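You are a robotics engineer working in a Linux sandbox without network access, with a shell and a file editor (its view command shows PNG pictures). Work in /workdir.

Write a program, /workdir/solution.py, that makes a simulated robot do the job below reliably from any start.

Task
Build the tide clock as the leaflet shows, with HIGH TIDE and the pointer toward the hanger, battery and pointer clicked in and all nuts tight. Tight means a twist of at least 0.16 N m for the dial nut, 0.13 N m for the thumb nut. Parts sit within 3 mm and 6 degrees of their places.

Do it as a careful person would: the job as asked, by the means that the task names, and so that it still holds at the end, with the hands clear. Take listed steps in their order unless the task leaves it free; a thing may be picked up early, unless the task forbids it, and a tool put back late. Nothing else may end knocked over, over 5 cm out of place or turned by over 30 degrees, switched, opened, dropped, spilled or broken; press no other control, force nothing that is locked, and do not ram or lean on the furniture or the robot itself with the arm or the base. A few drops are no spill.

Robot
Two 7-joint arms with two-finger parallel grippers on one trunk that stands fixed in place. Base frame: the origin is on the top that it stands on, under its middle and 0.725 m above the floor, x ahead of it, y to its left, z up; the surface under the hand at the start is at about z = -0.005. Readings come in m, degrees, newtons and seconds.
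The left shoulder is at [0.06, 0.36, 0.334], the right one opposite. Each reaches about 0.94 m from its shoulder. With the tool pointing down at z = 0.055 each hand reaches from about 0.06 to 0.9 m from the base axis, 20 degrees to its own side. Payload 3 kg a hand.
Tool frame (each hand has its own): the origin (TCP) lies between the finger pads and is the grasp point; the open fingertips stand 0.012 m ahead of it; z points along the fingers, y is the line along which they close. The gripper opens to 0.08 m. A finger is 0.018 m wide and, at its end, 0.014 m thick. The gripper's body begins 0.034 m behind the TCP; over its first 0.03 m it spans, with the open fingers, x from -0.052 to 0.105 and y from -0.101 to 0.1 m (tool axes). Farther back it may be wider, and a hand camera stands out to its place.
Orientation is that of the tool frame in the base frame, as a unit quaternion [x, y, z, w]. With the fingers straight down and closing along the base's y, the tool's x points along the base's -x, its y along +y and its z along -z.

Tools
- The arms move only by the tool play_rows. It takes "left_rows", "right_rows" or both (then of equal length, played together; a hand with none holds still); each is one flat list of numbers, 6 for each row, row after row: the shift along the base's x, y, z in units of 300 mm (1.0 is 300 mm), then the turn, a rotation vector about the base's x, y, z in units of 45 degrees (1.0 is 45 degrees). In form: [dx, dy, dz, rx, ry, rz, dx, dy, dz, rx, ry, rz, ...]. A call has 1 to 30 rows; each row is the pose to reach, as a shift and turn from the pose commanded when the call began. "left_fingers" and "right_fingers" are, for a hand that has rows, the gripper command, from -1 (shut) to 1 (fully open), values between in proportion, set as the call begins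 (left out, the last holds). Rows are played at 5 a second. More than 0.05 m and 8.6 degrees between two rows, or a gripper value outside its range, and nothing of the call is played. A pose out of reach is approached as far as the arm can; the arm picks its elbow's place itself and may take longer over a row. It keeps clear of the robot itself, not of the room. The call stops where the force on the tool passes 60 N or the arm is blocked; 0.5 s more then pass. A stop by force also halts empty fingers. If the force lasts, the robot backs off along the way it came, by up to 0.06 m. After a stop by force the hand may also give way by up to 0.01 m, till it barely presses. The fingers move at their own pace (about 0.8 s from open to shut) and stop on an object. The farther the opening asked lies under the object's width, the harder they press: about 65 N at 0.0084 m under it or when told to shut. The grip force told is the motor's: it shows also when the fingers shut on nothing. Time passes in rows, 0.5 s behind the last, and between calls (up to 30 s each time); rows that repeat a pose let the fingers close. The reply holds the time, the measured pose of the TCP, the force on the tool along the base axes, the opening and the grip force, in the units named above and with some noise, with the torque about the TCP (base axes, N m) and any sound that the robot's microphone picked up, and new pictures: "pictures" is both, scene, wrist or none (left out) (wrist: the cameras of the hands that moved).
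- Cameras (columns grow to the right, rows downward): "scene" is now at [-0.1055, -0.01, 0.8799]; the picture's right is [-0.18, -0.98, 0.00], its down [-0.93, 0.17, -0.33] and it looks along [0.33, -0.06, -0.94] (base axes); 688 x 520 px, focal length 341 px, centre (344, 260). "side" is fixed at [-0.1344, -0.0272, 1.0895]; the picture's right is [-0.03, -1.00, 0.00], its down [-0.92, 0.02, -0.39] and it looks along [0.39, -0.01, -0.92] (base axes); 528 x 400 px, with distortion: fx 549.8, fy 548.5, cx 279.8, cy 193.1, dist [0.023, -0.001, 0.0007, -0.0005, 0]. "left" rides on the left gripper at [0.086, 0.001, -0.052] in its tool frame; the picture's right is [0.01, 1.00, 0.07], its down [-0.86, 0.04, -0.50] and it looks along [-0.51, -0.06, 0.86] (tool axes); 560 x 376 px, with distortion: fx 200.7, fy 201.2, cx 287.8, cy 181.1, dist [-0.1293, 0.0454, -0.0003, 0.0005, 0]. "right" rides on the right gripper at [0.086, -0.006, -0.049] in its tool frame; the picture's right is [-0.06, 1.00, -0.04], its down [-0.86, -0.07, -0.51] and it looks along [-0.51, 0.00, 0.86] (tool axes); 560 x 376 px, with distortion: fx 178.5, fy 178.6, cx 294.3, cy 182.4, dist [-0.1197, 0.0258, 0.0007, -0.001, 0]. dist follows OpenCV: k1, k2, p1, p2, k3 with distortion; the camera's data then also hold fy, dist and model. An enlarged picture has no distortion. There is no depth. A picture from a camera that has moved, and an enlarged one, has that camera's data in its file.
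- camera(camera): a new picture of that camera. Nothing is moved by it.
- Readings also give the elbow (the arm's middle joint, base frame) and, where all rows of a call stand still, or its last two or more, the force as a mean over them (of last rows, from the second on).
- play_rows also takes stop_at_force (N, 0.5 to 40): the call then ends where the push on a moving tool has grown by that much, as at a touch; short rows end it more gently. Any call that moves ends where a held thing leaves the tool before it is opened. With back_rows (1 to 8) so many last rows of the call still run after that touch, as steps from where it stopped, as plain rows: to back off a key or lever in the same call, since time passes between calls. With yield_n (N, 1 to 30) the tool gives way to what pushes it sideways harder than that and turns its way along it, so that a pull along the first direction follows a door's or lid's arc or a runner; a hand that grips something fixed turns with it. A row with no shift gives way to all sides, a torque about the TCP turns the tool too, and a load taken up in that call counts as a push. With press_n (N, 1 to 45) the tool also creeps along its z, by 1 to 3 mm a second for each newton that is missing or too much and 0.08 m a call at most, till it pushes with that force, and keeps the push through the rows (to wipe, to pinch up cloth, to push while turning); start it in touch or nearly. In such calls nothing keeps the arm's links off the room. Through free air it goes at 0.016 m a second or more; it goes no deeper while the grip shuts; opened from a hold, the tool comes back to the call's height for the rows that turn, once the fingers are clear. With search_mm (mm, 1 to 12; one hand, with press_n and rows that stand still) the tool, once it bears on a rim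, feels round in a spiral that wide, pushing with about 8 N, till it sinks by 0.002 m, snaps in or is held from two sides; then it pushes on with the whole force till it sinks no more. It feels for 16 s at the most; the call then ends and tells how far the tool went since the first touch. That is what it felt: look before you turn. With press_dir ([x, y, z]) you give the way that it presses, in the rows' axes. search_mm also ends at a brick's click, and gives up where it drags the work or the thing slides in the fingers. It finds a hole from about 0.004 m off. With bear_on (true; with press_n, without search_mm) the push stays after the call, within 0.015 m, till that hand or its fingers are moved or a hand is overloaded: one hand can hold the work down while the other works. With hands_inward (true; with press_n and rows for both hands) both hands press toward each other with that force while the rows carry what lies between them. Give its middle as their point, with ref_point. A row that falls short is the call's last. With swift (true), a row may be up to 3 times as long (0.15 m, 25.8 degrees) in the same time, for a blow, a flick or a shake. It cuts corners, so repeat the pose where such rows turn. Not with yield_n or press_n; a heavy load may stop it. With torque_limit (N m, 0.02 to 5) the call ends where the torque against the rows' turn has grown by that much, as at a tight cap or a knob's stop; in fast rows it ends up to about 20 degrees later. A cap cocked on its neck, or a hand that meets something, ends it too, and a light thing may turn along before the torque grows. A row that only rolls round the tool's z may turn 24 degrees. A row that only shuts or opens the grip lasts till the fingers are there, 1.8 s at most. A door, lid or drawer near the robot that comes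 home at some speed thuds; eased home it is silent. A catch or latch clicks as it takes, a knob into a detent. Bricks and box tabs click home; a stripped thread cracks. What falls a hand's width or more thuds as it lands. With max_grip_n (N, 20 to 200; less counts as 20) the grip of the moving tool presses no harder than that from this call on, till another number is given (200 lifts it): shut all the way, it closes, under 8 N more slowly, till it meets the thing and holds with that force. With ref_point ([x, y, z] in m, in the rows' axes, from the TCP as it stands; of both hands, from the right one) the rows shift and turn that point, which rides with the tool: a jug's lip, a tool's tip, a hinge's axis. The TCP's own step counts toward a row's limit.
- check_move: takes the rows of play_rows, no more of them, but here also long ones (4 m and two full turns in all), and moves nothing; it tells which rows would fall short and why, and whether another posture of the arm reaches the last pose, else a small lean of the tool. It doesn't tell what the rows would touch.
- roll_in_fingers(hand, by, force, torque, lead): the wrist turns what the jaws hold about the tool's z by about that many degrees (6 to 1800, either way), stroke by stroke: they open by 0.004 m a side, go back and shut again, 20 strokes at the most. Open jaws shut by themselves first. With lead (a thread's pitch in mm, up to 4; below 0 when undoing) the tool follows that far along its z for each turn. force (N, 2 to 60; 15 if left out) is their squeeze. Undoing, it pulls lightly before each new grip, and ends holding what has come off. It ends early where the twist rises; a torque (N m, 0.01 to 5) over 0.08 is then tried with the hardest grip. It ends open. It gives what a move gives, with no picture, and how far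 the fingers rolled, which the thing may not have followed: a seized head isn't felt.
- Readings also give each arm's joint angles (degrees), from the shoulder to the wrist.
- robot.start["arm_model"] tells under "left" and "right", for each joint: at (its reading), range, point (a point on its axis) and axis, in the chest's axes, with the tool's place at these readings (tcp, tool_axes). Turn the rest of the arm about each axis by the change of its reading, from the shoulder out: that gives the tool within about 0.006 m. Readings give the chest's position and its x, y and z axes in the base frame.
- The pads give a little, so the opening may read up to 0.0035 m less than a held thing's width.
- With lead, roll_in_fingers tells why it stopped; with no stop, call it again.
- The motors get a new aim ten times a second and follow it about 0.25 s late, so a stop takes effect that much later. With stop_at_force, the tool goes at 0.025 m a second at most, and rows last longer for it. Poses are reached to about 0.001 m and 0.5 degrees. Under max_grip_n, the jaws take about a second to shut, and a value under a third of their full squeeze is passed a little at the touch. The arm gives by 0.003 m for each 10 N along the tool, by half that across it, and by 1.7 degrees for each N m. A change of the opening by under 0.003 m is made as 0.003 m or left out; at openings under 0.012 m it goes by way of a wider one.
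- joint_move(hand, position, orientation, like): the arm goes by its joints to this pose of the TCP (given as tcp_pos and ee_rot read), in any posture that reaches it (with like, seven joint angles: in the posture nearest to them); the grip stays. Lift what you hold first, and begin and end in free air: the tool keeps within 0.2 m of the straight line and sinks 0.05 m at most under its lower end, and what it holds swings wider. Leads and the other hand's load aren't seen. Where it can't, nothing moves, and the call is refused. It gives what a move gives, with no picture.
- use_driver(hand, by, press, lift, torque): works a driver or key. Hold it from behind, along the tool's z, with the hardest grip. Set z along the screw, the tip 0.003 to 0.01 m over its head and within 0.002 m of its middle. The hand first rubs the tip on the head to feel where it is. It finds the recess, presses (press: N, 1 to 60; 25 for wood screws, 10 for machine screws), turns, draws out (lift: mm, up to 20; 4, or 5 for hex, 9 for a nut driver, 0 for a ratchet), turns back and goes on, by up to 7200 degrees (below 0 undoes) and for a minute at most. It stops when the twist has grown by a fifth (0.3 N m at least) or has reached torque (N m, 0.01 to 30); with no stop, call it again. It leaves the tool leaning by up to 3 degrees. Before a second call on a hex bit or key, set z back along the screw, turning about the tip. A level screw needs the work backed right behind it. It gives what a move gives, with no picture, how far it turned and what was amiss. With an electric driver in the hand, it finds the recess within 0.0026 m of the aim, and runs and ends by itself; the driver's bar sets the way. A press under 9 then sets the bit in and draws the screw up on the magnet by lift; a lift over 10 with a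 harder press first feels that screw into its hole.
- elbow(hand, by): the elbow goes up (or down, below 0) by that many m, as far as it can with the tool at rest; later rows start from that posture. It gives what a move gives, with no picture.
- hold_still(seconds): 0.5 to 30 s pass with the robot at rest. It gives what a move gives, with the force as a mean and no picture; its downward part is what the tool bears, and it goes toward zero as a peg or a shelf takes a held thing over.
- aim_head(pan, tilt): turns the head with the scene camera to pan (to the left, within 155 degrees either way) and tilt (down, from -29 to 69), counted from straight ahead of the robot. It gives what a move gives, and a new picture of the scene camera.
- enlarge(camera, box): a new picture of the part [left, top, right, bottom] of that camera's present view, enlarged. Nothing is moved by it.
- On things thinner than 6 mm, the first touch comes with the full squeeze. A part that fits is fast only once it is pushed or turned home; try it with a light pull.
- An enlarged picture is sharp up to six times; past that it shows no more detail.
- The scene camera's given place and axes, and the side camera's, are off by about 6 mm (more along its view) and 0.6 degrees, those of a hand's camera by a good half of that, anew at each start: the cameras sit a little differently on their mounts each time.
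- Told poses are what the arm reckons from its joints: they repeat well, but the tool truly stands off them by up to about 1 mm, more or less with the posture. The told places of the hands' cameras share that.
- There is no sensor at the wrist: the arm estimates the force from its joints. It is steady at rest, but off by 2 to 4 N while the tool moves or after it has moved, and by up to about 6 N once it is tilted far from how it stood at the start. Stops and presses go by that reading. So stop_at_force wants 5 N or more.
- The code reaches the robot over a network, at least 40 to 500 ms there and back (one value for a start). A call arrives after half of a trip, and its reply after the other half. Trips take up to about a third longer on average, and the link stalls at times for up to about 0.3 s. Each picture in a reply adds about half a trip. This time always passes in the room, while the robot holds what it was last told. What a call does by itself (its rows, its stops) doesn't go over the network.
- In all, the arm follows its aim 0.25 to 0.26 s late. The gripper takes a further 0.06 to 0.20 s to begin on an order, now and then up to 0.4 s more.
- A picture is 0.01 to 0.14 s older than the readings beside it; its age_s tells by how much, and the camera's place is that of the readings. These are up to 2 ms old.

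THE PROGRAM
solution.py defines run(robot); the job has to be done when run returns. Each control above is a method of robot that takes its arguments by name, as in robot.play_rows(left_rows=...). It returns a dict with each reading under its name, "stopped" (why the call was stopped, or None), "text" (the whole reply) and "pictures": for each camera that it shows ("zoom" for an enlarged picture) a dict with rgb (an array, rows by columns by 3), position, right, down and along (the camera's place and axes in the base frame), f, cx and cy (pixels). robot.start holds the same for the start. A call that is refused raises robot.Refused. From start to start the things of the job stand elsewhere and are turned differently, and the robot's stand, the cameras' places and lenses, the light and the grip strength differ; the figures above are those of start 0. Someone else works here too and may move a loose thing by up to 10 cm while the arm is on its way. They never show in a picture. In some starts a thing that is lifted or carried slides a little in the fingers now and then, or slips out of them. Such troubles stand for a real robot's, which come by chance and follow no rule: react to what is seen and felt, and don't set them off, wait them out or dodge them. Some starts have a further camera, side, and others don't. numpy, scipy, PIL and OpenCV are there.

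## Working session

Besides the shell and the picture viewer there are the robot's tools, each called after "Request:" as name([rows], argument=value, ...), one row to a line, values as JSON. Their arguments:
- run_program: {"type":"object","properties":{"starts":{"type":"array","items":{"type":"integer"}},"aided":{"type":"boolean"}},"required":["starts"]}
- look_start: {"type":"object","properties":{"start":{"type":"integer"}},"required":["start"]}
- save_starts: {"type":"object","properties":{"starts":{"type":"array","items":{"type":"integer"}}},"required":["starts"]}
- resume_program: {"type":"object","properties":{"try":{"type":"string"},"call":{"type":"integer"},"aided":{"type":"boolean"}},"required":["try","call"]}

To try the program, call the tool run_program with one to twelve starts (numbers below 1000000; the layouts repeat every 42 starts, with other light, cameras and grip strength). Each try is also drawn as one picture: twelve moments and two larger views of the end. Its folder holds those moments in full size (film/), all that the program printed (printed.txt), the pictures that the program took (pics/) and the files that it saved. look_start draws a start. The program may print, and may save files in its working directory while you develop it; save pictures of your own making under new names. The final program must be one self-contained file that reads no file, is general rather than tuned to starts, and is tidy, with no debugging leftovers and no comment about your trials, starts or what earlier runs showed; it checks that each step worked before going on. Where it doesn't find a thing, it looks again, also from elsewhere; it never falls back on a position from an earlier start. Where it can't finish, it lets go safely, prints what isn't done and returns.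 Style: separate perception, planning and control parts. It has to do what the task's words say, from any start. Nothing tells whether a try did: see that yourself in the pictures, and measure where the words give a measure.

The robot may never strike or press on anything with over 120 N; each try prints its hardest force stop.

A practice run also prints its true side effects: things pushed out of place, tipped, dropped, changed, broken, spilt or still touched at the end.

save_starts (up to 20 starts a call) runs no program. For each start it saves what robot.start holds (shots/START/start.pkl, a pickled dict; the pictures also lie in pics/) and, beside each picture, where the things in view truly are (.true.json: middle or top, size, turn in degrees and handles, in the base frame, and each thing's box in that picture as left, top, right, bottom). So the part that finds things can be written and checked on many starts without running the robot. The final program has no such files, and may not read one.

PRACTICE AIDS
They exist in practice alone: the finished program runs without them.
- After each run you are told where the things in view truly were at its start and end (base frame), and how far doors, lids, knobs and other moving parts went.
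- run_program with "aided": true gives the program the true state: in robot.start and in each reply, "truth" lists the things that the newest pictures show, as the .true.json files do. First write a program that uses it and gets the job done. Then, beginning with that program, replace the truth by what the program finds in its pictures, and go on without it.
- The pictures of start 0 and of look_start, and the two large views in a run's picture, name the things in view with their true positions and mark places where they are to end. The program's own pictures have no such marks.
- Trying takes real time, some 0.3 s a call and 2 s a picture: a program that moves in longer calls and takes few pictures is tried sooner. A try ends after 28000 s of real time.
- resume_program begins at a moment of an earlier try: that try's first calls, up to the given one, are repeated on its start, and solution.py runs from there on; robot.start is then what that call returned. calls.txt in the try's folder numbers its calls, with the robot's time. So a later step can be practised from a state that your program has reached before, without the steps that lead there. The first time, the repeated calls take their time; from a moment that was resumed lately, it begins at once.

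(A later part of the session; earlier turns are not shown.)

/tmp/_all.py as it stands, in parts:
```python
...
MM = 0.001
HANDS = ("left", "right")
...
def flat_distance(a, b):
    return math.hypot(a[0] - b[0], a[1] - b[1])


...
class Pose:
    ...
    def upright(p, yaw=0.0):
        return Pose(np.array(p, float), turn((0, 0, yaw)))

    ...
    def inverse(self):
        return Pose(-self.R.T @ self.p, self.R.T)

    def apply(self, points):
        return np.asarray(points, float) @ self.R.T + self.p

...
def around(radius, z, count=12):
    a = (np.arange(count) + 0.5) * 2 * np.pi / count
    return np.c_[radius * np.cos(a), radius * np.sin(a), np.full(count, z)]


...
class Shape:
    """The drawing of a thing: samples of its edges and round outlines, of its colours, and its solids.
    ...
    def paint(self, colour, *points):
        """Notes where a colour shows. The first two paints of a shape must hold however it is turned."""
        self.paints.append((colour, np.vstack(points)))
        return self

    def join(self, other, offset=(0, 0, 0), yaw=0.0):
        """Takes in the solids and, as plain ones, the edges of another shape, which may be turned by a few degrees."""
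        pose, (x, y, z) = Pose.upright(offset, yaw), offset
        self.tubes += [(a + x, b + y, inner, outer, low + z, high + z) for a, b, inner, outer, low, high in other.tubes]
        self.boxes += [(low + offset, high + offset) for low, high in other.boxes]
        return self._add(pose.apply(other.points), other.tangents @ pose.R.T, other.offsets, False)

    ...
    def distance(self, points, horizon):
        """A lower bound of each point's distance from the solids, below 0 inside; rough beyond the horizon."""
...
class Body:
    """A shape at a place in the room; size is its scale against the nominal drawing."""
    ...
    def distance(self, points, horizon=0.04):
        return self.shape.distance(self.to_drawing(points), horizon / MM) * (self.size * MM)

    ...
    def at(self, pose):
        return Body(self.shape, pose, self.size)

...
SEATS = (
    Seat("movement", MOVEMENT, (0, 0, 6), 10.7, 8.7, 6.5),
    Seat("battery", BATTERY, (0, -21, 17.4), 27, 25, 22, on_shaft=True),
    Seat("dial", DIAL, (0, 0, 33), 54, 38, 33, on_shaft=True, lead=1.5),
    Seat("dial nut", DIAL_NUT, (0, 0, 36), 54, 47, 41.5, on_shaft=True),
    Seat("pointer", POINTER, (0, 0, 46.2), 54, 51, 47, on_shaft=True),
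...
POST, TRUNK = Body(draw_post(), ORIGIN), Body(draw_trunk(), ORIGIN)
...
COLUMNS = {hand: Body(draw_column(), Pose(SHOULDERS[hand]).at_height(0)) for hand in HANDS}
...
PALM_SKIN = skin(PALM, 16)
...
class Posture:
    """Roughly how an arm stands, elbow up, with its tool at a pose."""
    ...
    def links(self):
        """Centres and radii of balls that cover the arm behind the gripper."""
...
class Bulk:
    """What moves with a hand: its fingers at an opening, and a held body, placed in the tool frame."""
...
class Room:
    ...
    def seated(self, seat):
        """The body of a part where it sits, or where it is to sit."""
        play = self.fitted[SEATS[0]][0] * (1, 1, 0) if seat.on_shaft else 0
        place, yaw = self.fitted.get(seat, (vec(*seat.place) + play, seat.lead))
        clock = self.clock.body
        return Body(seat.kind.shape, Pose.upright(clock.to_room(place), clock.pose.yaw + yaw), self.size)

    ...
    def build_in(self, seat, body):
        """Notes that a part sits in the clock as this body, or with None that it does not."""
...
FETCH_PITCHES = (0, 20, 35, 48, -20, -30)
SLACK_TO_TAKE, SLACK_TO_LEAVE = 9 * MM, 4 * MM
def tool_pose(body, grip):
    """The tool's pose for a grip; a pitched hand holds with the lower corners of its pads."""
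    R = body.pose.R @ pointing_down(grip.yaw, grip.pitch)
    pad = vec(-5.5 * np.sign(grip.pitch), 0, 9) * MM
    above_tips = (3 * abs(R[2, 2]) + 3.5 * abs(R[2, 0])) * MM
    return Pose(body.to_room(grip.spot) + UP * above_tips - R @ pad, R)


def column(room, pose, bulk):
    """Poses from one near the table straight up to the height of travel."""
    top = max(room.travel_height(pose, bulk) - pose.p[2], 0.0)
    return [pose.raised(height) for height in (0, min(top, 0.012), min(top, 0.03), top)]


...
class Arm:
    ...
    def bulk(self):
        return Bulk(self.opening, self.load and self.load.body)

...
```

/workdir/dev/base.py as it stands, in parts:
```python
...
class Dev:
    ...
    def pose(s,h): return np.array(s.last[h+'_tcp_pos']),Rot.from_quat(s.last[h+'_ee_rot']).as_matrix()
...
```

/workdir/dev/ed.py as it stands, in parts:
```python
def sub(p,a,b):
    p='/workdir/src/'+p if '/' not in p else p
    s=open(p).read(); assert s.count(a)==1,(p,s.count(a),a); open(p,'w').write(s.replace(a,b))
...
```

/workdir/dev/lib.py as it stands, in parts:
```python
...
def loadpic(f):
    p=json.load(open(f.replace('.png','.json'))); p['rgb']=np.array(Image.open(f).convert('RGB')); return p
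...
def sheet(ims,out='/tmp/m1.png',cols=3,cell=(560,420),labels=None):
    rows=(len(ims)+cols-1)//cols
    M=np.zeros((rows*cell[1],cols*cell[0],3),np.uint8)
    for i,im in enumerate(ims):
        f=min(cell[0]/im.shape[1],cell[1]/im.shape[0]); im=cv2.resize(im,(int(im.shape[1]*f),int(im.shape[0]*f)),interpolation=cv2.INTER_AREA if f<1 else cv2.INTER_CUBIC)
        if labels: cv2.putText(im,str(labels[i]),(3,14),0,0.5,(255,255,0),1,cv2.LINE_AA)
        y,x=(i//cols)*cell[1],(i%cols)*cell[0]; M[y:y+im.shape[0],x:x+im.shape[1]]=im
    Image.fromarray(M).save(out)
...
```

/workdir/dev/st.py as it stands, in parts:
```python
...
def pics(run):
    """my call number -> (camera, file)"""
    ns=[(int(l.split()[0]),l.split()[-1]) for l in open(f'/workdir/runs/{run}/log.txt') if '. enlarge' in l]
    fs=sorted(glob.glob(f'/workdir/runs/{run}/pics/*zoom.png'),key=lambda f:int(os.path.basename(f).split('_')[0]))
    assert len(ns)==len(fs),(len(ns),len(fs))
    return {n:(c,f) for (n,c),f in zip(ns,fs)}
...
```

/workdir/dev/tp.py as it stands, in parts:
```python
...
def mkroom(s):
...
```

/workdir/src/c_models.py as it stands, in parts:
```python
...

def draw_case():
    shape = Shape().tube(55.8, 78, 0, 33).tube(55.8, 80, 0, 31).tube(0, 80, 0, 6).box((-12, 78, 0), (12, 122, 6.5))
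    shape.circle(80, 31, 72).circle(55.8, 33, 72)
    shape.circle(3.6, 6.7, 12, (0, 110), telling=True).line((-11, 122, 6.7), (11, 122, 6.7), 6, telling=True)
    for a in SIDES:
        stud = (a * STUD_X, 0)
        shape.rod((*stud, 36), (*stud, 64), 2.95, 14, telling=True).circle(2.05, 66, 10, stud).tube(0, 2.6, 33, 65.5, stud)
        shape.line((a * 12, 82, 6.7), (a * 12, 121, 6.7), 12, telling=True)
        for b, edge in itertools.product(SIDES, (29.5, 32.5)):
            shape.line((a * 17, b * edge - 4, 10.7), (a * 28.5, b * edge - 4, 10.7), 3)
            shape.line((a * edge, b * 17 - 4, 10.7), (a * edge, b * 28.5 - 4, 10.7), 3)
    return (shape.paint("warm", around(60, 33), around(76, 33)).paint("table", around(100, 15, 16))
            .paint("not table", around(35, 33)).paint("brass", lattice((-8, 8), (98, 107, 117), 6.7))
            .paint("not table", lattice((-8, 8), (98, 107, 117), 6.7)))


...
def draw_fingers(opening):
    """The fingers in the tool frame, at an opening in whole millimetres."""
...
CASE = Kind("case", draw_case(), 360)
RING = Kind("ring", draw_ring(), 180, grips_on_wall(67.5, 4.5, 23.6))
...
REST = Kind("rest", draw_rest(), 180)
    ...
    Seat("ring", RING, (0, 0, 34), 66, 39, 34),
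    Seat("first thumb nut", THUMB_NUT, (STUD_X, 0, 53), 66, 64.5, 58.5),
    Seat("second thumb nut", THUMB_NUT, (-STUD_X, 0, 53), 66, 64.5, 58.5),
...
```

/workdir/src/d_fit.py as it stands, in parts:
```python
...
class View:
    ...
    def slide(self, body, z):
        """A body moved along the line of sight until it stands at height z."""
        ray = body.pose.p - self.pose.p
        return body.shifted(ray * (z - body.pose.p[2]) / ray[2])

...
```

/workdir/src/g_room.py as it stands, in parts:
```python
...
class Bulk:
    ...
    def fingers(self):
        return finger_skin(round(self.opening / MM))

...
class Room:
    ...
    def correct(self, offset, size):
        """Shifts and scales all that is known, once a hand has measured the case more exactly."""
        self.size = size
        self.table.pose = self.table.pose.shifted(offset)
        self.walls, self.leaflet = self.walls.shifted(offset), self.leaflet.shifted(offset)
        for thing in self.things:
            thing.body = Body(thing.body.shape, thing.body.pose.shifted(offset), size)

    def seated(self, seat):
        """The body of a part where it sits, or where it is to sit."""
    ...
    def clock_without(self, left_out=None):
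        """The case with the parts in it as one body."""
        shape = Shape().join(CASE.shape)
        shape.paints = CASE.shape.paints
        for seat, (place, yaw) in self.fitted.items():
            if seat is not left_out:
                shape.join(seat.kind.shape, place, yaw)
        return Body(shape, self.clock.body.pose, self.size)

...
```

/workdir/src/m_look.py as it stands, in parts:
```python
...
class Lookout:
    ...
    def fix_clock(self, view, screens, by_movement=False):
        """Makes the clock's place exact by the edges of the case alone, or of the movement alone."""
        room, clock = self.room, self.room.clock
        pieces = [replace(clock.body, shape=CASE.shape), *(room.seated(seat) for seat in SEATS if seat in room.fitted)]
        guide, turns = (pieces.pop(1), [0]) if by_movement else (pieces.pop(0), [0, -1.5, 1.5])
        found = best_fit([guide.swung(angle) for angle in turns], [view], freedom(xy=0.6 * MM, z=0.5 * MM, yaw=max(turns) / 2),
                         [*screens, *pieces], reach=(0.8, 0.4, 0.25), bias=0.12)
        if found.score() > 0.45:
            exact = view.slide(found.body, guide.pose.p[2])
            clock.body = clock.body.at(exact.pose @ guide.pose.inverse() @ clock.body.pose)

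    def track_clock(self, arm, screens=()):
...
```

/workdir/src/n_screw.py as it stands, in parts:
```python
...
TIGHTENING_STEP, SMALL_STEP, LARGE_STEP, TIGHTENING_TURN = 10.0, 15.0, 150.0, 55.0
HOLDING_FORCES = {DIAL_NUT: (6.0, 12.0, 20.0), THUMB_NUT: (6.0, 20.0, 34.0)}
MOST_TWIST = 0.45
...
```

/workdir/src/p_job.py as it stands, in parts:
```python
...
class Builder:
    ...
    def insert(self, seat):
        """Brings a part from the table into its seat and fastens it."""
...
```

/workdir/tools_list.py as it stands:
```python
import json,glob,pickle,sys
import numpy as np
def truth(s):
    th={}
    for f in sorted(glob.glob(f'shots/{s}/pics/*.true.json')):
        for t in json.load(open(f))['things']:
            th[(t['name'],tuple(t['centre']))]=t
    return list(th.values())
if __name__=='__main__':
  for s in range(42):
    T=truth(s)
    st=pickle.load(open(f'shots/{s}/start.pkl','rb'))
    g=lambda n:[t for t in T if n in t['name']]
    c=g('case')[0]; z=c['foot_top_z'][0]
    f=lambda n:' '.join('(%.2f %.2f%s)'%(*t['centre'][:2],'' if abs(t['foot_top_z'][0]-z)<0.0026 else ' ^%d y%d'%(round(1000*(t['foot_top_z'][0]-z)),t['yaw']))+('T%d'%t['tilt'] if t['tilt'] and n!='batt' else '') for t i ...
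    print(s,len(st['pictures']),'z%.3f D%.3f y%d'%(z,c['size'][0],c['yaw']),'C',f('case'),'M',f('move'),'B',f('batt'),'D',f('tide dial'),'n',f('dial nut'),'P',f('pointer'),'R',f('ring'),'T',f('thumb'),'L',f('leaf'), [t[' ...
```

```bash
cd /workdir && W=200 ./lg 031_start12 441 478 | grep -v "track_clock\|>> study"; W=200 ./lg 031_start12 464 470 all | grep play;  W=200 ./lg 031_start12 590 622 | grep -v "track_clock\|>> study"; ls runs/031_start12/ov_4[67]*
```

```text
441  650   inspect pointer [383.8 77.8 39.6] yaw-144.4 d [0.1 0.1 -0.0] sc0.87 n145 ERR[0.4 -0.0 -0.4] y0.6
441  650 >> fit_part ring  real1004
441  650 >> choose ring ring  real1004
445  656   find_again True ring [415.4 320.1 -6.2] yaw178.1 sc0.88 ERR[0.4 0.1 -0.2] y0.1
446  656   move left clock [ 0.  67.5  4.5] 0 pitch 0.0 cost0.83
446  656 >> take  ring   real1009
450  662   triangulate ring [415.1 320.1 -6.1] yaw178.1 d [-0.3 0.1 0.0] sc0.78 n485 ERR[0.1 0.1 -0.1] y0.1
450  662   triangulate ring [415.1 320.1 -6.1] yaw178.1 d [-0.1 0.0 0.0] sc0.87 n201 ERR[0.1 0.1 -0.1] y0.1
454  670 >> bring_over  ring  real1022
458  673   line_up ring [384.3 79.5 76.9] yaw-144.0 tilt0.1 d [-0.0 0.2 0.4] sc0.86 n169 ERR[0.3 0.5 -0.1] y-0.0
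458  673   line_up case [383.6 78.6 -6.1] yaw-144.1 d [-0.2 -0.0 0.1] sc0.90 n112 ERR[0.8 -0.2 -0.1] y-0.1
458  673 >> lower_into  ring  real1029
460  677   line_up ring [383.6 77.9 64.5] yaw-144.0 tilt0.1 d [-0.2 -0.2 -0.1] sc0.86 n171 ERR[0.6 -0.1 0.5] y-0.0
460  677   line_up case [383.5 78.4 -6.1] yaw-144.1 d [-0.1 -0.3 0.1] sc0.87 n89 ERR[0.7 -0.4 -0.1] y-0.1
466  688   line_up ring [383.6 78.1 35.7] yaw-143.8 tilt0.2 d [-0.1 0.4 -0.0] sc0.83 n164 ERR[0.6 0.1 0.7] y0.2
469  691   line_up ring [382.7 78.0 62.7] yaw-144.0 tilt0.0 d [0.5 -0.5 -0.0] sc0.86 n171 ERR[0.7 0.0 0.7] y0.0
469  691   line_up case [383.6 78.5 -6.0] yaw-144.1 d [0.2 -0.1 0.2] sc0.90 n82 ERR[0.8 -0.4 0.0] y-0.1
475  703   line_up ring [383.4 78.5 36.0] yaw-143.9 tilt0.1 d [-0.4 0.3 0.2] sc0.82 n167 ERR[0.4 0.5 -0.0] y0.1
478  706   line_up ring [383.3 78.6 63.1] yaw-144.0 tilt0.0 d [-0.3 -0.5 -0.0] sc0.87 n170 ERR[0.3 -0.4 0.1] y-0.0
478  706   line_up case [383.5 78.4 -6.0] yaw-144.1 d [-0.1 -0.2 0.2] sc0.86 n89 ERR[0.7 -0.4 0.0] y-0.1
464  688   . play_ l 12 [423.0 23.5 52.9] F [-2.7 -1.1 3.5] Tz -0.08 w22.9 stopped in row 5 (left hand): FORCE
465  688   . play_ l 1 [423.0 23.5 52.3] F [-2.7 -0.9 3.9] Tz -0.09 w22.9 
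468  691   . play_ l 2 [421.6 24.0 79.6] F [-3.1 -2.3 -1.8] Tz -0.12 w22.9 
470  693   . play_ l 1 [422.0 24.8 77.4] F [-2.1 -0.3 -2.3] Tz -0.06 w22.9 
590  888   seen case [381.5 82.5 -6.2] yaw-145.2 sc0.76 ERR[0.4 0.5 -0.2] y-0.2
590  888   seen ring [307.5 -88.3 -6.2] yaw118.8 sc0.84 ERR[0.5 1.7 -0.2] y-0.2
590  888   seen thumb nut [277.4 -253.6 -6.2] yaw0.0 sc0.88 ERR[1.4 3.4 -0.2]
590  888   seen thumb nut [456.3 -145.4 -6.2] yaw0.0 sc0.87 ERR[-0.7 2.6 -0.2]
590  888   seen rest [281.6 282.6 -6.2] yaw90.7 sc0.76 
590  888 >> fit_part ring  real1439
590  888 >> choose ring ring  real1439
594  901   find_again True ring [307.1 -90.5 -6.2] yaw118.5 sc0.93 ERR[0.1 -0.5 -0.2] y-0.5
595  901   move right clock [ -0.  -67.5   4.5] 180 pitch 0.0 cost0.85
595  901 >> take  ring   real1448
599  908   triangulate ring [307.0 -90.1 -6.4] yaw118.4 d [-0.1 0.4 -0.3] sc0.78 n485 ERR[0.0 -0.1 -0.4] y-0.6
599  908   triangulate ring [307.0 -89.9 -6.4] yaw118.4 d [-0.0 0.2 0.0] sc0.88 n202 ERR[-0.0 0.1 -0.4] y-0.6
603  915 >> bring_over  ring  real1460
607  919   line_up ring [380.9 82.0 77.7] yaw-145.3 tilt0.1 d [0.0 -0.5 0.6] sc0.83 n168 ERR[-0.1 -0.0 -0.3] y-0.3
607  919   line_up case [381.6 81.4 -6.2] yaw-145.6 d [0.1 0.1 -0.1] sc0.84 n79 ERR[0.6 -0.7 -0.2] y-0.6
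607  919 >> lower_into  ring  real1467
609  922   line_up ring [380.5 82.0 65.6] yaw-145.8 tilt0.3 d [-0.1 0.2 0.2] sc0.84 n167 ERR[0.5 0.0 0.6] y0.2
609  922   line_up case [381.6 81.6 -6.1] yaw-145.7 d [-0.1 0.2 0.1] sc0.84 n60 ERR[0.5 -0.4 -0.1] y-0.7
614  935   line_up ring [381.5 81.1 27.9] yaw-145.6 tilt0.3 d [-0.0 -0.0 -0.1] sc0.77 n162 ERR[0.5 -0.9 0.9] y0.4
614  935   landed at 34.34 off [-0.1 -0.4 0.3]
620  942   find_again True case [382.2 81.5 -6.2] yaw126.6 sc0.51 ERR[1.1 -0.5 -0.2] y-88.4
runs/031_start12/ov_460_line_up.jpg
runs/031_start12/ov_466_line_up.jpg
runs/031_start12/ov_467_track_clock.jpg
runs/031_start12/ov_469_line_up.jpg
runs/031_start12/ov_475_line_up.jpg
runs/031_start12/ov_476_track_clock.jpg
runs/031_start12/ov_478_line_up.jpg
```

```bash
cd /workdir && cat dev/ed.py dev/lib.py dev/tp.py && python - <<'E'
import sys; sys.path.insert(0,'dev')
from ed import *
sub('src/c_models.py','def draw_case():\n','def draw_case(rim=("warm", 33)):\n    """The case; rim is the colour and the height of whatever lies uppermost on its rim."""\n')
sub('src/c_models.py','shape.paint("warm", around(60, 33), around(76, 33)).paint("table", around(100, 15, 16))','shape.paint(rim[0], around(60, rim[1]), around(76, rim[1])).paint("table", around(100, 15, 16))')
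sub('src/g_room.py','''        shape = Shape().join(CASE.shape)
        shape.paints = CASE.shape.paints
''','''        shape = draw_case(("brass", 52)) if any(seat.kind is RING for seat in self.fitted) else draw_case()
''')
sub('src/m_look.py','''            exact = view.slide(found.body, guide.pose.p[2])
            clock.body = clock.body.at(exact.pose @ guide.pose.inverse() @ clock.body.pose)
''','''            exact = view.slide(found.body, guide.pose.p[2]).pose @ guide.pose.inverse() @ clock.body.pose
            clock.body = clock.body.at(Pose.upright(exact.p, exact.yaw))
''')
sub('src/g_room.py','''        for thing in self.things:
            cradles = handled and thing.kind is REST and flat_distance(thing.body.pose.p, handled.body.pose.p) < 0.022
            gaps.append(thing.body.distance(palm if thing is handled or cradles else whole).min())
''','''        fingers = Body(draw_fingers(round(bulk.opening / MM)), min(poses, key=lambda pose: pose.p[2]))
        for thing in self.things:
            cradles = handled and thing.kind is REST and flat_distance(thing.body.pose.p, handled.body.pose.p) < 0.022
            if thing is handled or cradles:
                gaps.append(thing.body.distance(palm).min())
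            else:
                gaps += [thing.body.distance(whole).min(), fingers.distance(thing.body.edges).min()]
''')
sub('src/n_screw.py','THUMB_NUT: (6.0, 20.0, 34.0)','THUMB_NUT: (6.0, 20.0, 34.0, 44.0)')
E
ls runs/031_start12/ov_8[3-9]* | head -30
```

```text
def sub(p,a,b):
    p='/workdir/src/'+p if '/' not in p else p
    s=open(p).read(); assert s.count(a)==1,(p,s.count(a),a); open(p,'w').write(s.replace(a,b))
def between(p,a,b,new):
    p='/workdir/src/'+p if '/' not in p else p
    s=open(p).read(); i=s.index(a); j=s.index(b,i+1) if b else len(s); open(p,'w').write(s[:i]+new+s[j:])
import glob,json,sys,os
_src=''.join(open(f).read() for f in sorted(glob.glob('/workdir/src/*.py')))
open('/tmp/_all.py','w').write(_src)
exec(compile(_src,'/tmp/_all.py','exec'))
from PIL import Image
np.set_printoptions(precision=4,suppress=True,linewidth=160)
def loadpic(f):
    p=json.load(open(f.replace('.png','.json'))); p['rgb']=np.array(Image.open(f).convert('RGB')); return p
def LV(run,n,err=np.zeros(6)):
    return View(loadpic(glob.glob(f'/workdir/runs/{run:03d}_*/pics/{n:03d}_zoom.png')[0]),err)
def overlay(body,view,screens=(),k=2,reach=0.3,crop=True):
    im=cv2.resize(view.rgb,None,fx=k,fy=k,interpolation=cv2.INTER_CUBIC)
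    P=[]
    for b in (body if isinstance(body,list) else [body]):
        t=Trace(b,view,screens)
        if not len(t.index): continue
        o,w=t.nearest_edges(reach*MM)
        for p,q in zip(t.pixels,w):
            c=((p+0.5)*k-0.5); P.append(c)
            cv2.circle(im,(int(c[0]*16),int(c[1]*16)),20,(0,255,0) if q>0.4 else (255,0,255),-1,cv2.LINE_AA,4)
    if crop and P:
        P=np.array(P);a=np.maximum(P.min(0)-30,0).astype(int);b=(P.max(0)+30).astype(int)
        im=im[a[1]:b[1],a[0]:b[0]]
    return im
def sheet(ims,out='/tmp/m1.png',cols=3,cell=(560,420),labels=None):
    rows=(len(ims)+cols-1)//cols
    M=np.zeros((rows*cell[1],cols*cell[0],3),np.uint8)
    for i,im in enumerate(ims):
        f=min(cell[0]/im.shape[1],cell[1]/im.shape[0]); im=cv2.resize(im,(int(im.shape[1]*f),int(im.shape[0]*f)),interpolation=cv2.INTER_AREA if f<1 else cv2.INTER_CUBIC)
        if labels: cv2.putText(im,str(labels[i]),(3,14),0,0.5,(255,255,0),1,cv2.LINE_AA)
        y,x=(i//cols)*cell[1],(i%cols)*cell[0]; M[y:y+im.shape[0],x:x+im.shape[1]]=im
    Image.fromarray(M).save(out)
def refine_shape(make,params,sets,fixed=(),reach=(0.8,0.5,0.4,0.3,0.3),free=freedom(0.01,0.003,0,5),prior=1.0):
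    """sets: list of [body, views, screens]; solves the drawing's dimensions together with the poses"""
    from scipy.optimize import least_squares
    names=[k for k in params if k not in fixed]; params=dict(params); p0=dict(params)
    act=np.flatnonzero(free)
    for r in reach:
        sh=make(**params); obs=[]
        for i,S in enumerate(sets):
            S[0]=Body(sh,S[0].pose,S[0].size)
            for v in S[1]:
                t=Trace(S[0],v,S[2] if len(S)>2 else ())
                if not len(t.index): continue
                o,w=t.nearest_edges(r*MM); obs.append((i,t,o,w))
        def unpack(x):
            P=dict(params); P.update({k:params[k]+x[j] for j,k in enumerate(names)})
            sh=make(**P); B=[]
            for i,S in enumerate(sets):
                st=np.zeros(7); st[act]=x[len(names)+i*len(act):][:len(act)]*free[act]*0.1
                B.append(Body(sh,S[0].pose,S[0].size).nudged(st))
            return P,B
        def res(x):
            P,B=unpack(x); out=[np.array([(P[k]-p0[k])/prior for k in names]),x[len(names):]*0.1]
            for i,t,o,w in obs:
                b=B[i]; px=t.view.project(b.to_room(b.shape.outline(b.to_drawing(t.view.pose.p))[t.index]))
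                out.append((((px-t.pixels)*t.across).sum(1)-o)*np.sqrt(w))
            return np.concatenate(out)
        sol=least_squares(res,np.zeros(len(names)+len(sets)*len(act)),loss='soft_l1',f_scale=0.5,max_nfev=8,diff_step=None)
        params,B=unpack(sol.x)
        for S,b in zip(sets,B): S[0]=b
    print({k:round(float(v),2) for k,v in params.items()},'trust %.2f'%np.concatenate([o[3] for o in obs]).mean(),'rms %.2f'%np.sqrt(np.mean(sol.fun**2)))
    return params
import pickle
NAMES={'wooden clock case':(CASE,-21),'clock movement':(MOVEMENT,4),'tide dial':(DIAL,0),'porthole ring':(RING,0),'clock battery':(BATTERY,0),'dial nut':(DIAL_NUT,0),'clock pointer':(POINTER,-17),'thumb nut':(THUMB_NUT,0)}
SC=np.load('/workdir/dev/scales.npy')
def truebody(t,s):
    k,o=NAMES[t['name']]; p=vec(*t['centre'])+heading(t['yaw']+90)*o*s*MM
    p[2]=t['centre'][2]-0.007*s if k is BATTERY else t['foot_top_z'][0]
    return k,Body(k.shape,Pose.upright(p,t['yaw']),s)
def zooms(d): return [View(loadpic(f),np.zeros(6)) for f in sorted(glob.glob(d+'/pics/*zoom.png'))]
from lib import *
import time
os.chdir('/workdir'); sys.path.insert(0,'.')
from tools_list import truth
def mkroom(s):
    st=pickle.load(open(f'shots/{s}/start.pkl','rb')); TT=truth(s)
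    T=[Thing(*truebody(t,SC[s])) for t in TT if 'leaf' not in t['name']]
    c=[t for t in T if t.kind is CASE][0]; z=c.body.pose.p[2]
    for k,p in {0:(.129,-.449),32:(.152,-.492)}.items():
        if k==s: T.append(Thing(DIAL_NUT,Body(DIAL_NUT.shape,Pose.upright((*p,z)),SC[s])))
    room=Room(find_table(View(st['pictures']['scene'],np.zeros(6)),z)); room.size=SC[s]
    lf=[t for t in TT if 'leaf' in t['name']][0]
    room.leaflet=Body(LEAFLET,Pose.upright((*lf['centre'][:2],z),lf['yaw']),lf['size'][0]/0.42)
    room.clock=c; room.loose=[t for t in T if t is not c]; return room
if __name__=='__main__':
  for s in map(int,sys.argv[1:]) if sys.argv[1:] else range(42):
    room=mkroom(s); out=[]; t0=time.time()
    for seat in SEATS:
        th=[t for t in room.loose if t.kind is seat.kind]
        if th:
            M=sorted(moves_into_clock(room,th[0],seat),key=lambda m:m.cost); tag=seat.name[:2] if seat.kind is not DIAL_NUT else 'nut'
            txt='%s%.1f'%(M[0].hand[0],M[0].cost) if M else '-'
            if not M or M[0].cost>3:
                m=next(moves_to_table(room,th[0],seat),None); txt+='[%s p%d %.1f]'%(m.hand[0],m.grip.pitch,m.cost) if m else '[NONE]'
            room.loose.remove(th[0])
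        room.build_in(seat,room.seated(seat))
        if seat.kind in(DIAL_NUT,THUMB_NUT):
            b=room.seated(seat); p=b.pose.at_height(b.top+.006).p; r=[np.ptp(stroke_range(room,h,p,0.03)) for h in HANDS]
            if min(r)<270: txt+='(%d,%d)'%tuple(r)
        out.append(tag+':'+txt)
    print(s,' '.join(out),'%.0fs'%(time.time()-t0))
runs/031_start12/ov_836_find_again.jpg
runs/031_start12/ov_836_inspect.jpg
runs/031_start12/ov_837_inspect.jpg
runs/031_start12/ov_837_track_clock.jpg
runs/031_start12/ov_838_inspect.jpg
runs/031_start12/ov_842_find_again.jpg
runs/031_start12/ov_842_triangulate.jpg
runs/031_start12/ov_847_triangulate.jpg
runs/031_start12/ov_855_track_clock.jpg
runs/031_start12/ov_856_line_up.jpg
runs/031_start12/ov_879_find_again.jpg
runs/031_start12/ov_879_triangulate.jpg
runs/031_start12/ov_884_triangulate.jpg
runs/031_start12/ov_891_track_clock.jpg
runs/031_start12/ov_892_line_up.jpg
runs/031_start12/ov_894_line_up.jpg
```

```bash
cd /workdir/dev && cat > /tmp/t.py <<'E'
import sys; sys.path.insert(0,'/workdir/dev')
from st import *
P=pics('031_start12')
ims=[loadpic(P[n][1])['rgb'] for n in (636,641,842,847,884,892)]
sheet(ims,cols=3,cell=(480,330),labels=(636,641,842,847,884,892))
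E
python /tmp/t.py; (time python tp.py > /tmp/tp.txt 2>&1 &) 
```

```text
(no output)
```

View /tmp/m1.png

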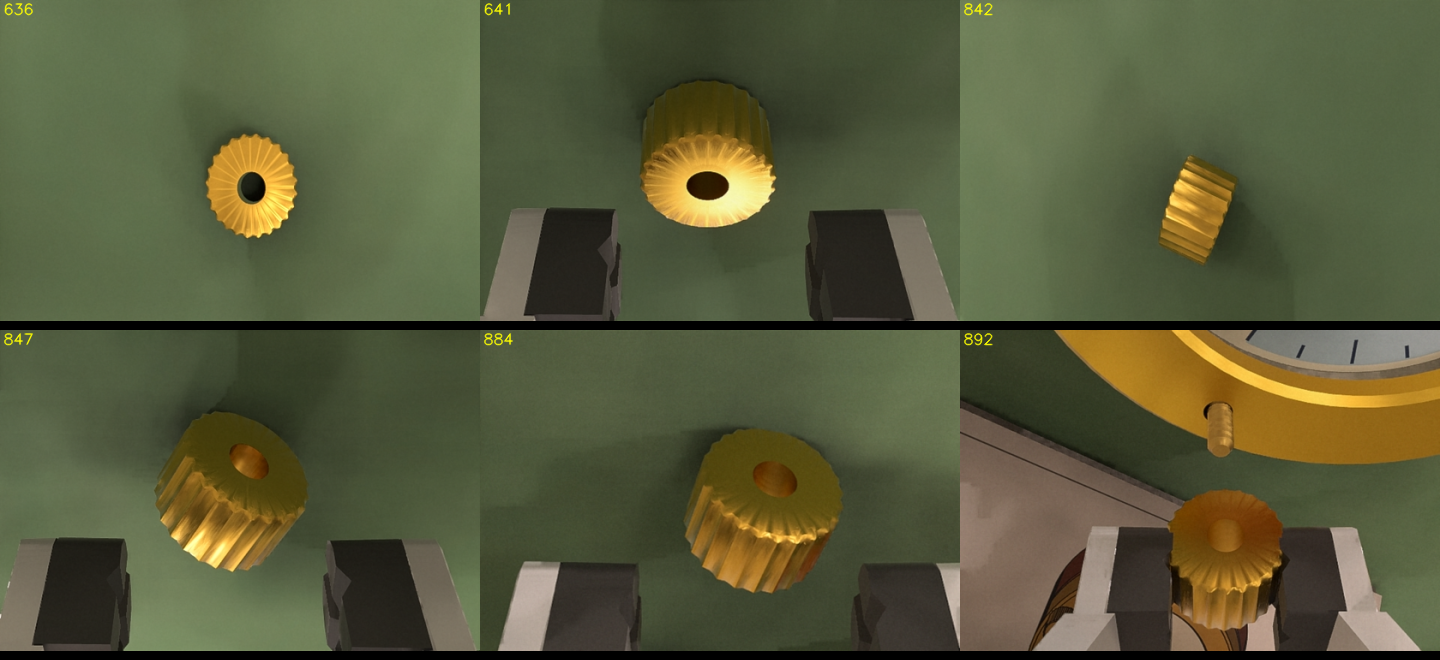

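```bash
sleep 120; cat /tmp/tp.txt | cut -c1-170
```

```text
0 mo:-[NONE] ba:-[r p0 0.0] di:l1.1 nut:-[NONE] po:l0.1 ri:l1.2 fi:l1.8 se:-[r p48 1.4] 2s
1 mo:-[l p-20 0.5] ba:-[r p35 0.9] di:l0.4 nut:-[r p48 1.8] po:r0.1 ri:l0.7 fi:l0.0 se:l0.0 3s
2 mo:r0.1 ba:r1.3 di:l0.0 nut:l0.8 po:l0.0 ri:l0.8 fi:r0.0 se:l0.0 2s
3 mo:-[r p-20 0.5] ba:r1.1 di:l0.2 nut:-[l p-20 0.5] po:l1.4 ri:l0.8 fi:l0.0 se:r0.0 3s
4 mo:-[r p-20 0.5] ba:l1.0 di:l0.2 nut:l0.0 po:-[r p-20 0.5] ri:r1.0 fi:r0.0 se:l0.0 2s
5 mo:r0.0 ba:l1.4 di:l0.0 nut:l1.3 po:r0.1 ri:r0.8 fi:r0.0 se:l0.0 1s
6 mo:-[l p48 1.2] ba:r1.3 di:r0.3 nut:l0.0 po:r0.1 ri:r0.8 fi:l0.0 se:l0.2 2s
7 mo:r0.0 ba:r1.0 di:l0.1 nut:r0.0 po:l0.2 ri:l0.7 fi:l0.0 se:r0.0(285,210) 2s
8 mo:r0.1 ba:r1.5 di:l0.5 nut:l0.0 po:-[r p0 0.3] ri:l0.8 fi:l0.0 se:l0.5 2s
9 mo:l0.1 ba:r2.9 di:r0.5 nut:r0.4 po:r0.0 ri:l1.4 fi:r0.0 se:l0.0 2s
10 mo:r0.3 ba:r1.1 di:r0.1 nut:r1.5 po:-[l p0 0.0] ri:l0.7 fi:-[NONE] se:l0.3 2s
11 mo:r0.1 ba:l1.0 di:l0.0 nut:r0.0 po:r0.1 ri:l0.7 fi:-[r p35 0.9] se:r0.7 2s
12 mo:l0.2 ba:r1.2 di:r0.0 nut:l0.2 po:-[r p35 1.0] ri:l0.9 fi:l0.0 se:l0.0 2s
13 mo:l0.1 ba:r1.4 di:r0.1 nut:-[NONE] po:l0.1 ri:l0.8 fi:r0.0 se:l0.0 2s
14 mo:r0.1 ba:r2.9 di:r0.1 nut:l0.5 po:l0.1 ri:l0.8 fi:l0.0 se:l0.0 2s
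15 mo:r0.2 ba:l0.9 di:l0.4 nut:-[r p48 1.3] po:r0.1 ri:r0.8 fi:l0.0 se:l0.0 2s
16 mo:r1.7 ba:-[r p0 0.0] di:r0.0 nut:l0.0 po:-[r p35 0.9] ri:r1.1 fi:l0.0 se:r0.6 2s
17 mo:-[l p-20 0.6] ba:-[r p0 0.0] di:r0.3 nut:l0.0 po:l1.0 ri:r0.9 fi:l0.0 se:l0.0 3s
18 mo:r0.0 ba:l2.7 di:l0.1 nut:l0.0 po:-[r p-20 1.4] ri:r0.8 fi:r0.0 se:l0.0 2s
19 mo:-[l p-20 0.5] ba:-[r p-20 0.5] di:r0.2 nut:l0.0 po:r0.4 ri:r0.9 fi:l2.6 se:l0.0 3s
20 mo:l0.2 ba:r1.6 di:l0.0 nut:l0.0 po:l0.2 ri:r0.9 fi:l0.0 se:l0.0 2s
21 mo:-[l p48 1.2] ba:r1.6 di:r0.1 nut:r0.0 po:l0.1 ri:l0.9 fi:-[NONE] se:l0.0 3s
22 mo:-[l p-20 0.5] ba:r1.3 di:r0.0 nut:l0.0 po:r0.0 ri:r0.9 fi:l0.0 fi:l0.0 2s
23 mo:r0.0 ba:l1.1 di:l0.1 nut:r1.4 po:-[l p-20 0.5] ri:r1.1 fi:-[r p35 0.9] se:l0.0 2s
24 mo:l0.0 ba:r1.3 di:l0.0 nut:r0.0 po:l0.1 ri:r1.1 fi:l0.0 se:l0.1 2s
25 mo:r0.0 ba:l1.0 di:l0.1 nut:l0.0 po:r0.1 ri:r1.0 fi:l0.5 se:r0.8 2s
26 mo:-[l p-20 0.5] ba:-[NONE] di:r0.0 nut:r0.0 po:r0.9 ri:l1.0 fi:l0.0 se:r0.0 2s
27 mo:r1.0 ba:l1.5 di:l0.3 nut:l0.8 po:l0.6 ri:r1.0 fi:r0.0 se:r0.0 2s
28 mo:-[l p-30 1.3] ba:-[l p-20 0.5] di:r0.1 nut:l0.0 po:r0.1 ri:l0.8 fi:-[NONE] se:l0.0 3s
29 mo:r0.1 ba:-[r p0 0.0] di:r1.2 nut:l1.3 po:-[l p-20 1.1] ri:r1.0 fi:l0.4 se:r1.3(112,0) 2s
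30 mo:r0.0 ba:r0.9 di:l0.2 nut:-[r p35 1.4] po:-[r p35 0.9] ri:l0.7 fi:l0.0 se:r0.0 2s
31 mo:-[l p-30 0.8] ba:l1.0 di:r0.1 nut:-[r p48 1.4] po:l0.1 ri:l1.1 fi:l0.0 se:l1.5 3s
32 mo:r0.2 ba:l1.1 di:l0.0 nut:-[r p48 1.4] po:r1.0 ri:r0.8 fi:-[r p35 0.9] se:l0.0 2s
33 mo:r0.1 ba:-[r p0 0.0] di:r0.1 nut:r0.4 po:r0.1 ri:r0.9 fi:l1.0 se:l0.0 2s
34 mo:l0.0 ba:r1.0 di:r0.0 nut:r0.0 po:-[l p0 0.0] ri:r1.1 fi:l0.0 se:r0.0 2s
35 mo:l0.1 ba:r3.0 di:r0.1 nut:-[r p48 1.8] po:-[l p-20 0.6] ri:r0.8 fi:l0.0 se:r0.0 3s
36 mo:r0.1 ba:r2.2 di:r0.2 nut:l0.0 po:-[l p-20 1.1] ri:r0.7 fi:l0.0 se:r0.0 2s
37 mo:r0.1 ba:r1.1 di:l0.2 nut:-[r p48 1.5] po:-[r p35 0.9] ri:r0.8 fi:-[l p-20 0.5] se:-[r p48 1.2] 3s
38 mo:r0.0 ba:l1.3 di:r0.5 nut:l0.0 po:-[r p0 0.1] ri:r0.8 fi:r0.0 se:l0.0 2s
39 mo:-[r p-20 0.5] ba:-[NONE] di:r0.2 nut:l0.0 po:r0.1 ri:l0.8 fi:-[l p-20 0.5] se:l0.2 3s
40 mo:l0.2 ba:r1.2 di:l0.0 nut:l0.0 po:-[NONE] ri:r1.1 fi:r0.0 se:l0.0 2s
41 mo:r0.1 ba:r1.2 di:l0.3 nut:-[l p-20 0.5] po:l0.8 ri:l0.8 fi:l0.0 se:l0.0 3s
```

```bash
cd /workdir/dev && cat > tq.py <<'E'
from tp import *
cases={0:['movement','dial nut'],10:['first thumb nut'],13:['dial nut'],21:['first thumb nut'],26:['battery'],28:['first thumb nut'],39:['battery'],40:['pointer']}
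def parts(room,hand,poses,bulk,handled):
    tips = np.vstack([pose.apply(bulk.points) for pose in poses]); palm = np.vstack([pose.apply(PALM_SKIN) for pose in poses]); whole = np.vstack([tips, palm])
    c,r = map(np.concatenate, zip(*(Posture(hand, pose).links() for pose in poses)))
    g={'table':palm[:,2].min()-room.level-.004,'post':POST.distance(whole).min()-.002,'postlink':(POST.distance(c,.15)-r).min()+.02}
    for s,b in COLUMNS.items():
        g['col'+s]=b.distance(whole).min()/2
        if s!=hand: g['collink']=(b.distance(c,.15)-r).min()/2+.003
    for n,b in (('wall',room.walls),('leaf',room.leaflet)): g[n]=b.distance(whole).min()-.014; g[n+'link']=(b.distance(c,.15)-r).min()
    for t in room.things:
        if t is not handled and t.kind is not REST: g[t.kind.name]=t.body.distance(whole).min()
    return g
for s,names in cases.items():
    room=mkroom(s)
    for seat in SEATS:
        th=[t for t in room.loose if t.kind is seat.kind]
        if th:
            t=th[0]
            if seat.name in names:
                R=[]
                for hand,grip,pitch in itertools.product(HANDS,t.kind.spare_grips or t.kind.grips,FETCH_PITCHES):
                    grip=replace(grip,pitch=pitch); bulk=Bulk(grip.width*t.body.size*MM+SLACK_TO_TAKE); P=column(room,tool_pose(t.body,grip),bulk)
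                    if all(Posture(hand,p).possible for p in P):
                        g=parts(room,hand,P,bulk,t); k=sorted(g,key=g.get)[:2]; g0=parts(room,hand,P[:2],bulk,t); R.append((round(g[k[0]]*1e3,1),hand,grip.yaw,pitch,k,round(min(g0.values())*1e3,1)))
                print(s,seat.name,t.body.pose.p.round(3),round(t.body.pose.yaw),len(R),sorted(R)[::-1][:2],'low',sorted(R,key=lambda r:-r[-1])[:1])
            room.loose.remove(t)
        room.build_in(seat,room.seated(seat))
E
python tq.py
```

```text
0 movement [ 0.078  0.23  -0.005] 103 139 [(np.float64(-0.3), 'left', 345, 48, ['colleft', 'postlink'], np.float64(-0.3)), (np.float64(-0.3), 'left', 15, 48, ['colleft', 'battery'], np.float64(-0.3))] low [(np.float64(-0.3), 'left', 0, 48, ['colleft', 'postlink'], np.float64(-0.3))]
0 dial nut [ 0.129 -0.449 -0.005] 0 47 [(np.float64(-11.7), 'right', 135, 48, ['colright', 'table'], np.float64(-11.7)), (np.float64(-11.7), 'right', 120, 48, ['colright', 'table'], np.float64(-11.7))] low [(np.float64(-11.7), 'right', 120, 48, ['colright', 'table'], np.float64(-11.7))]
10 first thumb nut [ 0.173 -0.359 -0.004] 89 105 [(np.float64(-2.1), 'left', 270, -30, ['colright', 'table'], np.float64(-2.1)), (np.float64(-3.6), 'left', 285, -30, ['colright', 'table'], np.float64(-3.6))] low [(np.float64(-2.1), 'left', 270, -30, ['colright', 'table'], np.float64(-2.1))]
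13 dial nut [ 0.151 -0.272 -0.004] -98 131 [(np.float64(-2.6), 'left', 135, -20, ['colright', 'collink'], np.float64(-2.6)), (np.float64(-2.7), 'left', 150, -20, ['colright', 'collink'], np.float64(-2.7))] low [(np.float64(-2.6), 'left', 135, -20, ['colright', 'collink'], np.float64(-2.6))]
21 first thumb nut [ 0.079 -0.002 -0.007] -143 254 [(np.float64(-11.8), 'right', 150, -30, ['post', 'table'], np.float64(-6.0)), (np.float64(-11.8), 'left', 150, -30, ['post', 'table'], np.float64(-6.0))] low [(np.float64(-12.0), 'left', 135, -30, ['post', 'table'], np.float64(-6.0))]
26 battery [ 0.126  0.008 -0.003] -21 41 [(np.float64(-1.0), 'right', 270, 35, ['ring', 'post'], np.float64(-1.0)), (np.float64(-3.6), 'right', 270, 20, ['post', 'ring'], np.float64(-3.6))] low [(np.float64(-1.0), 'right', 270, 35, ['ring', 'post'], np.float64(-1.0))]
28 first thumb nut [ 0.177 -0.307 -0.008] -42 125 [(np.float64(-1.6), 'left', 60, -20, ['colright', 'collink'], np.float64(-1.6)), (np.float64(-1.9), 'left', 90, -30, ['table', 'colright'], np.float64(-1.9))] low [(np.float64(-1.6), 'left', 60, -20, ['colright', 'collink'], np.float64(-1.6))]
39 battery [ 0.132 -0.255 -0.004] 16 25 [(np.float64(-5.5), 'right', 270, 48, ['colright', 'table'], np.float64(-5.5)), (np.float64(-5.5), 'left', 0, -30, ['colright', 'table'], np.float64(-5.5))] low [(np.float64(-5.5), 'left', 0, -30, ['colright', 'table'], np.float64(-5.5))]
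40 pointer [ 0.016 -0.11  -0.008] 95 188 [(np.float64(-0.4), 'left', 45, 48, ['collink', 'table'], np.float64(-0.4)), (np.float64(-1.0), 'left', 60, 48, ['postlink', 'post'], np.float64(-1.0))] low [(np.float64(-2.7), 'left', 45, 35, ['collink', 'postlink'], np.float64(6.6))]
```

```bash
cd /workdir && ls -t dev | head -50 | tr '\n' ' '; ls runs | tr '\n' ' '; grep -l check_move dev/*.py *.py; cat runs/*/log.txt | grep "\. check" | grep -v " ok" | cut -c12-330 | sed 's/[0-9.]\+/N/g' | sort | uniq -c | sort -rn | head -8
```

```text
tq.py hooks.py tx.py __pycache__ t15.py tw.py tt.py td.py x_once.py t14.py t13.py t12.py t11.py st.py x_exp1.py tr.py e.py x_probe.py t10.py x_log.py tp.py t9.py t8.py t7.py t6.py lib.py x_elbow.py ed.py t5.py x_survey.py t4.py t3.py t2.py t1.py scales.npy base.py meas.py 004_start2 005_start2 006_start6 008_start6 009_start2 010_start2 011_start2 012_start2 013_start2 014_start2 015_start2 016_start2 017_start2 018_start2 019_start2 020_start2 021_start4 022_start0 022_start1 022_start23 022_start26 022_start32 022_start5 023_start7 024_start2 025_start11 025_start12 025_start2 025_start3 026_start11 026_start2 026_start3 027_start11 027_start12 027_start2 027_start3 028_start11 028_start12 028_start2 028_start3 029_start2 030_start11 030_start12 030_start2 030_start3 030_start4 030_start5 030_start8 030_start9 031_start11 031_start12 031_start2 031_start3 031_start4 031_start5 031_start8 031_start9 dev/hooks.py
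dev/x_probe.py
solution.py
      7 N check right right hand would fall short: row N, N, N, N, N, N, N, N, N, N, N, N, N, N, N, N, N, N, N, N (row N: the arm would meet the robot's body; short by N m and N degrees; another posture of the arm reaches the last pose)
      7 N check right right hand would fall short: row N, N, N, N, N, N, N, N, N, N, N, N, N, N, N, N, N, N, N (row N: the arm would meet the robot's body; short by N m and N degrees; another posture of the arm reaches the last pose)
      5 N check right right hand would fall short: row N, N, N, N, N, N, N, N, N, N, N, N, N, N, N, N, N, N, N, N, N, N (row N: the arm would meet the robot's body; short by N m and N degrees; another posture of the arm reaches the last pose)
      5 N check right right hand would fall short: row N, N (row N: the arm would meet the other arm; short by N m and N degrees; another posture of the arm reaches the last pose)
      5 N check right right hand would fall short: row N (row N: the arm would meet the other arm; short by N m and N degrees; another posture of the arm reaches the last pose)
      4 N check right right hand would fall short: row N, N, N, N, N, N, N, N, N, N, N, N, N, N, N, N, N, N, N, N, N (row N: the arm would meet the robot's body; short by N m and N degrees; another posture of the arm reaches the last pose)
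      4 N check right right hand would fall short: row N, N, N, N, N, N, N, N, N, N, N, N, N, N, N, N, N, N (row N: the arm would meet the robot's body; short by N m and N degrees; another posture of the arm reaches the last pose)
      4 N check right right hand would fall short: row N (row N: the arm would meet the other arm; short by N m and N degrees; no clear posture reaches the last pose from here; it does with the tool turned by [N, N, N] degrees about the base axes)
```

View /workdir/start0/pics/000_scene.png

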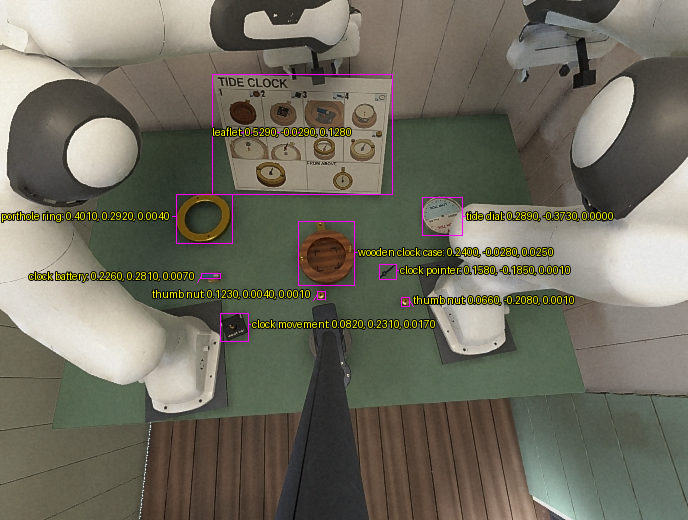

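```bash
cd /workdir && cat dev/x_probe.py; ls runs/022_start0 | head -30 | tr '\n' ' '; head -c 2500 runs/022_start0/printed.txt; cat runs/*/log.txt | grep "\. check" | grep -o "the arm would [a-z' ]*\|: [a-z][a-z' ]*; short" | sort | uniq -c
```

```text
def run(robot):
    import re,pickle,os,time
    B=Builder(robot)
    for a in B.arms.values(): a.play(straight(a.aim, a.aim.at_height(max(a.aim.p[2], 0.36))))
    for a in B.arms.values(): a.park()
    robot.aim_head(pan=0,tilt=69)
    rng=np.random.default_rng(int(abs(robot.start['left_tcp_pos'][0])*1e4)); D=[]
    for hand in HANDS:
        arm=B.arms[hand]; s=1 if hand=='left' else -1
        home=Pose(vec(0.33,0,0.3),pointing_down(bearing(vec(0.33,0,0)-SHOULDERS[hand])+MIDDLE_TWIST[hand]))
        if not arm.travel(home): print('no way'); continue
        n=0
        while n<220:
            what=rng.choice(['post','post','other','own'])
            c,ang={'post':(vec(0,0,0),rng.uniform(-75,75)),'other':(vec(.06,-s*.36,0),s*rng.uniform(0,85)),'own':(vec(.06,s*.36,0),-s*rng.uniform(-50,85))}[what]
            z=rng.choice([.01,.01,.04,.07,.1,.14,.2,.28]); pitch=rng.choice([0,0,0,20,35,48,-25])
            far=c+heading(ang)*(.27 if what=='post' else .3)+UP*z
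            yaw=bearing(far-SHOULDERS[hand])+MIDDLE_TWIST[hand]+rng.uniform(-150,150)
            line=[Pose(far-heading(ang)*k*.009,pointing_down(yaw,pitch)) for k in range(26)]
            if not Posture(hand,line[0]).possible: continue
            a,b=Posture(hand,home).polar(),Posture(hand,line[0]).polar()
            rows=[from_polar(hand,a+(b-a)*k/5) for k in range(1,5)]+line
            try: t=robot.check_move(**{hand+'_rows':encode(arm.aim,rows)})['text']
            except robot.Refused as e: continue
            n+=1; D.append((hand,what,ang,z,pitch,yaw,[(r.p,r.R) for r in rows],[l for l in t.split('\n') if 'row' in l]))
        arm.park()
    pickle.dump((D,robot.start['arm_model']),open('probe.pkl','wb'))
calls.txt film film.png log.txt pics printed.txt solution.py truth.pkl      28 : the arm would meet the other arm; short
     39 : the arm would meet the robot's body; short
```

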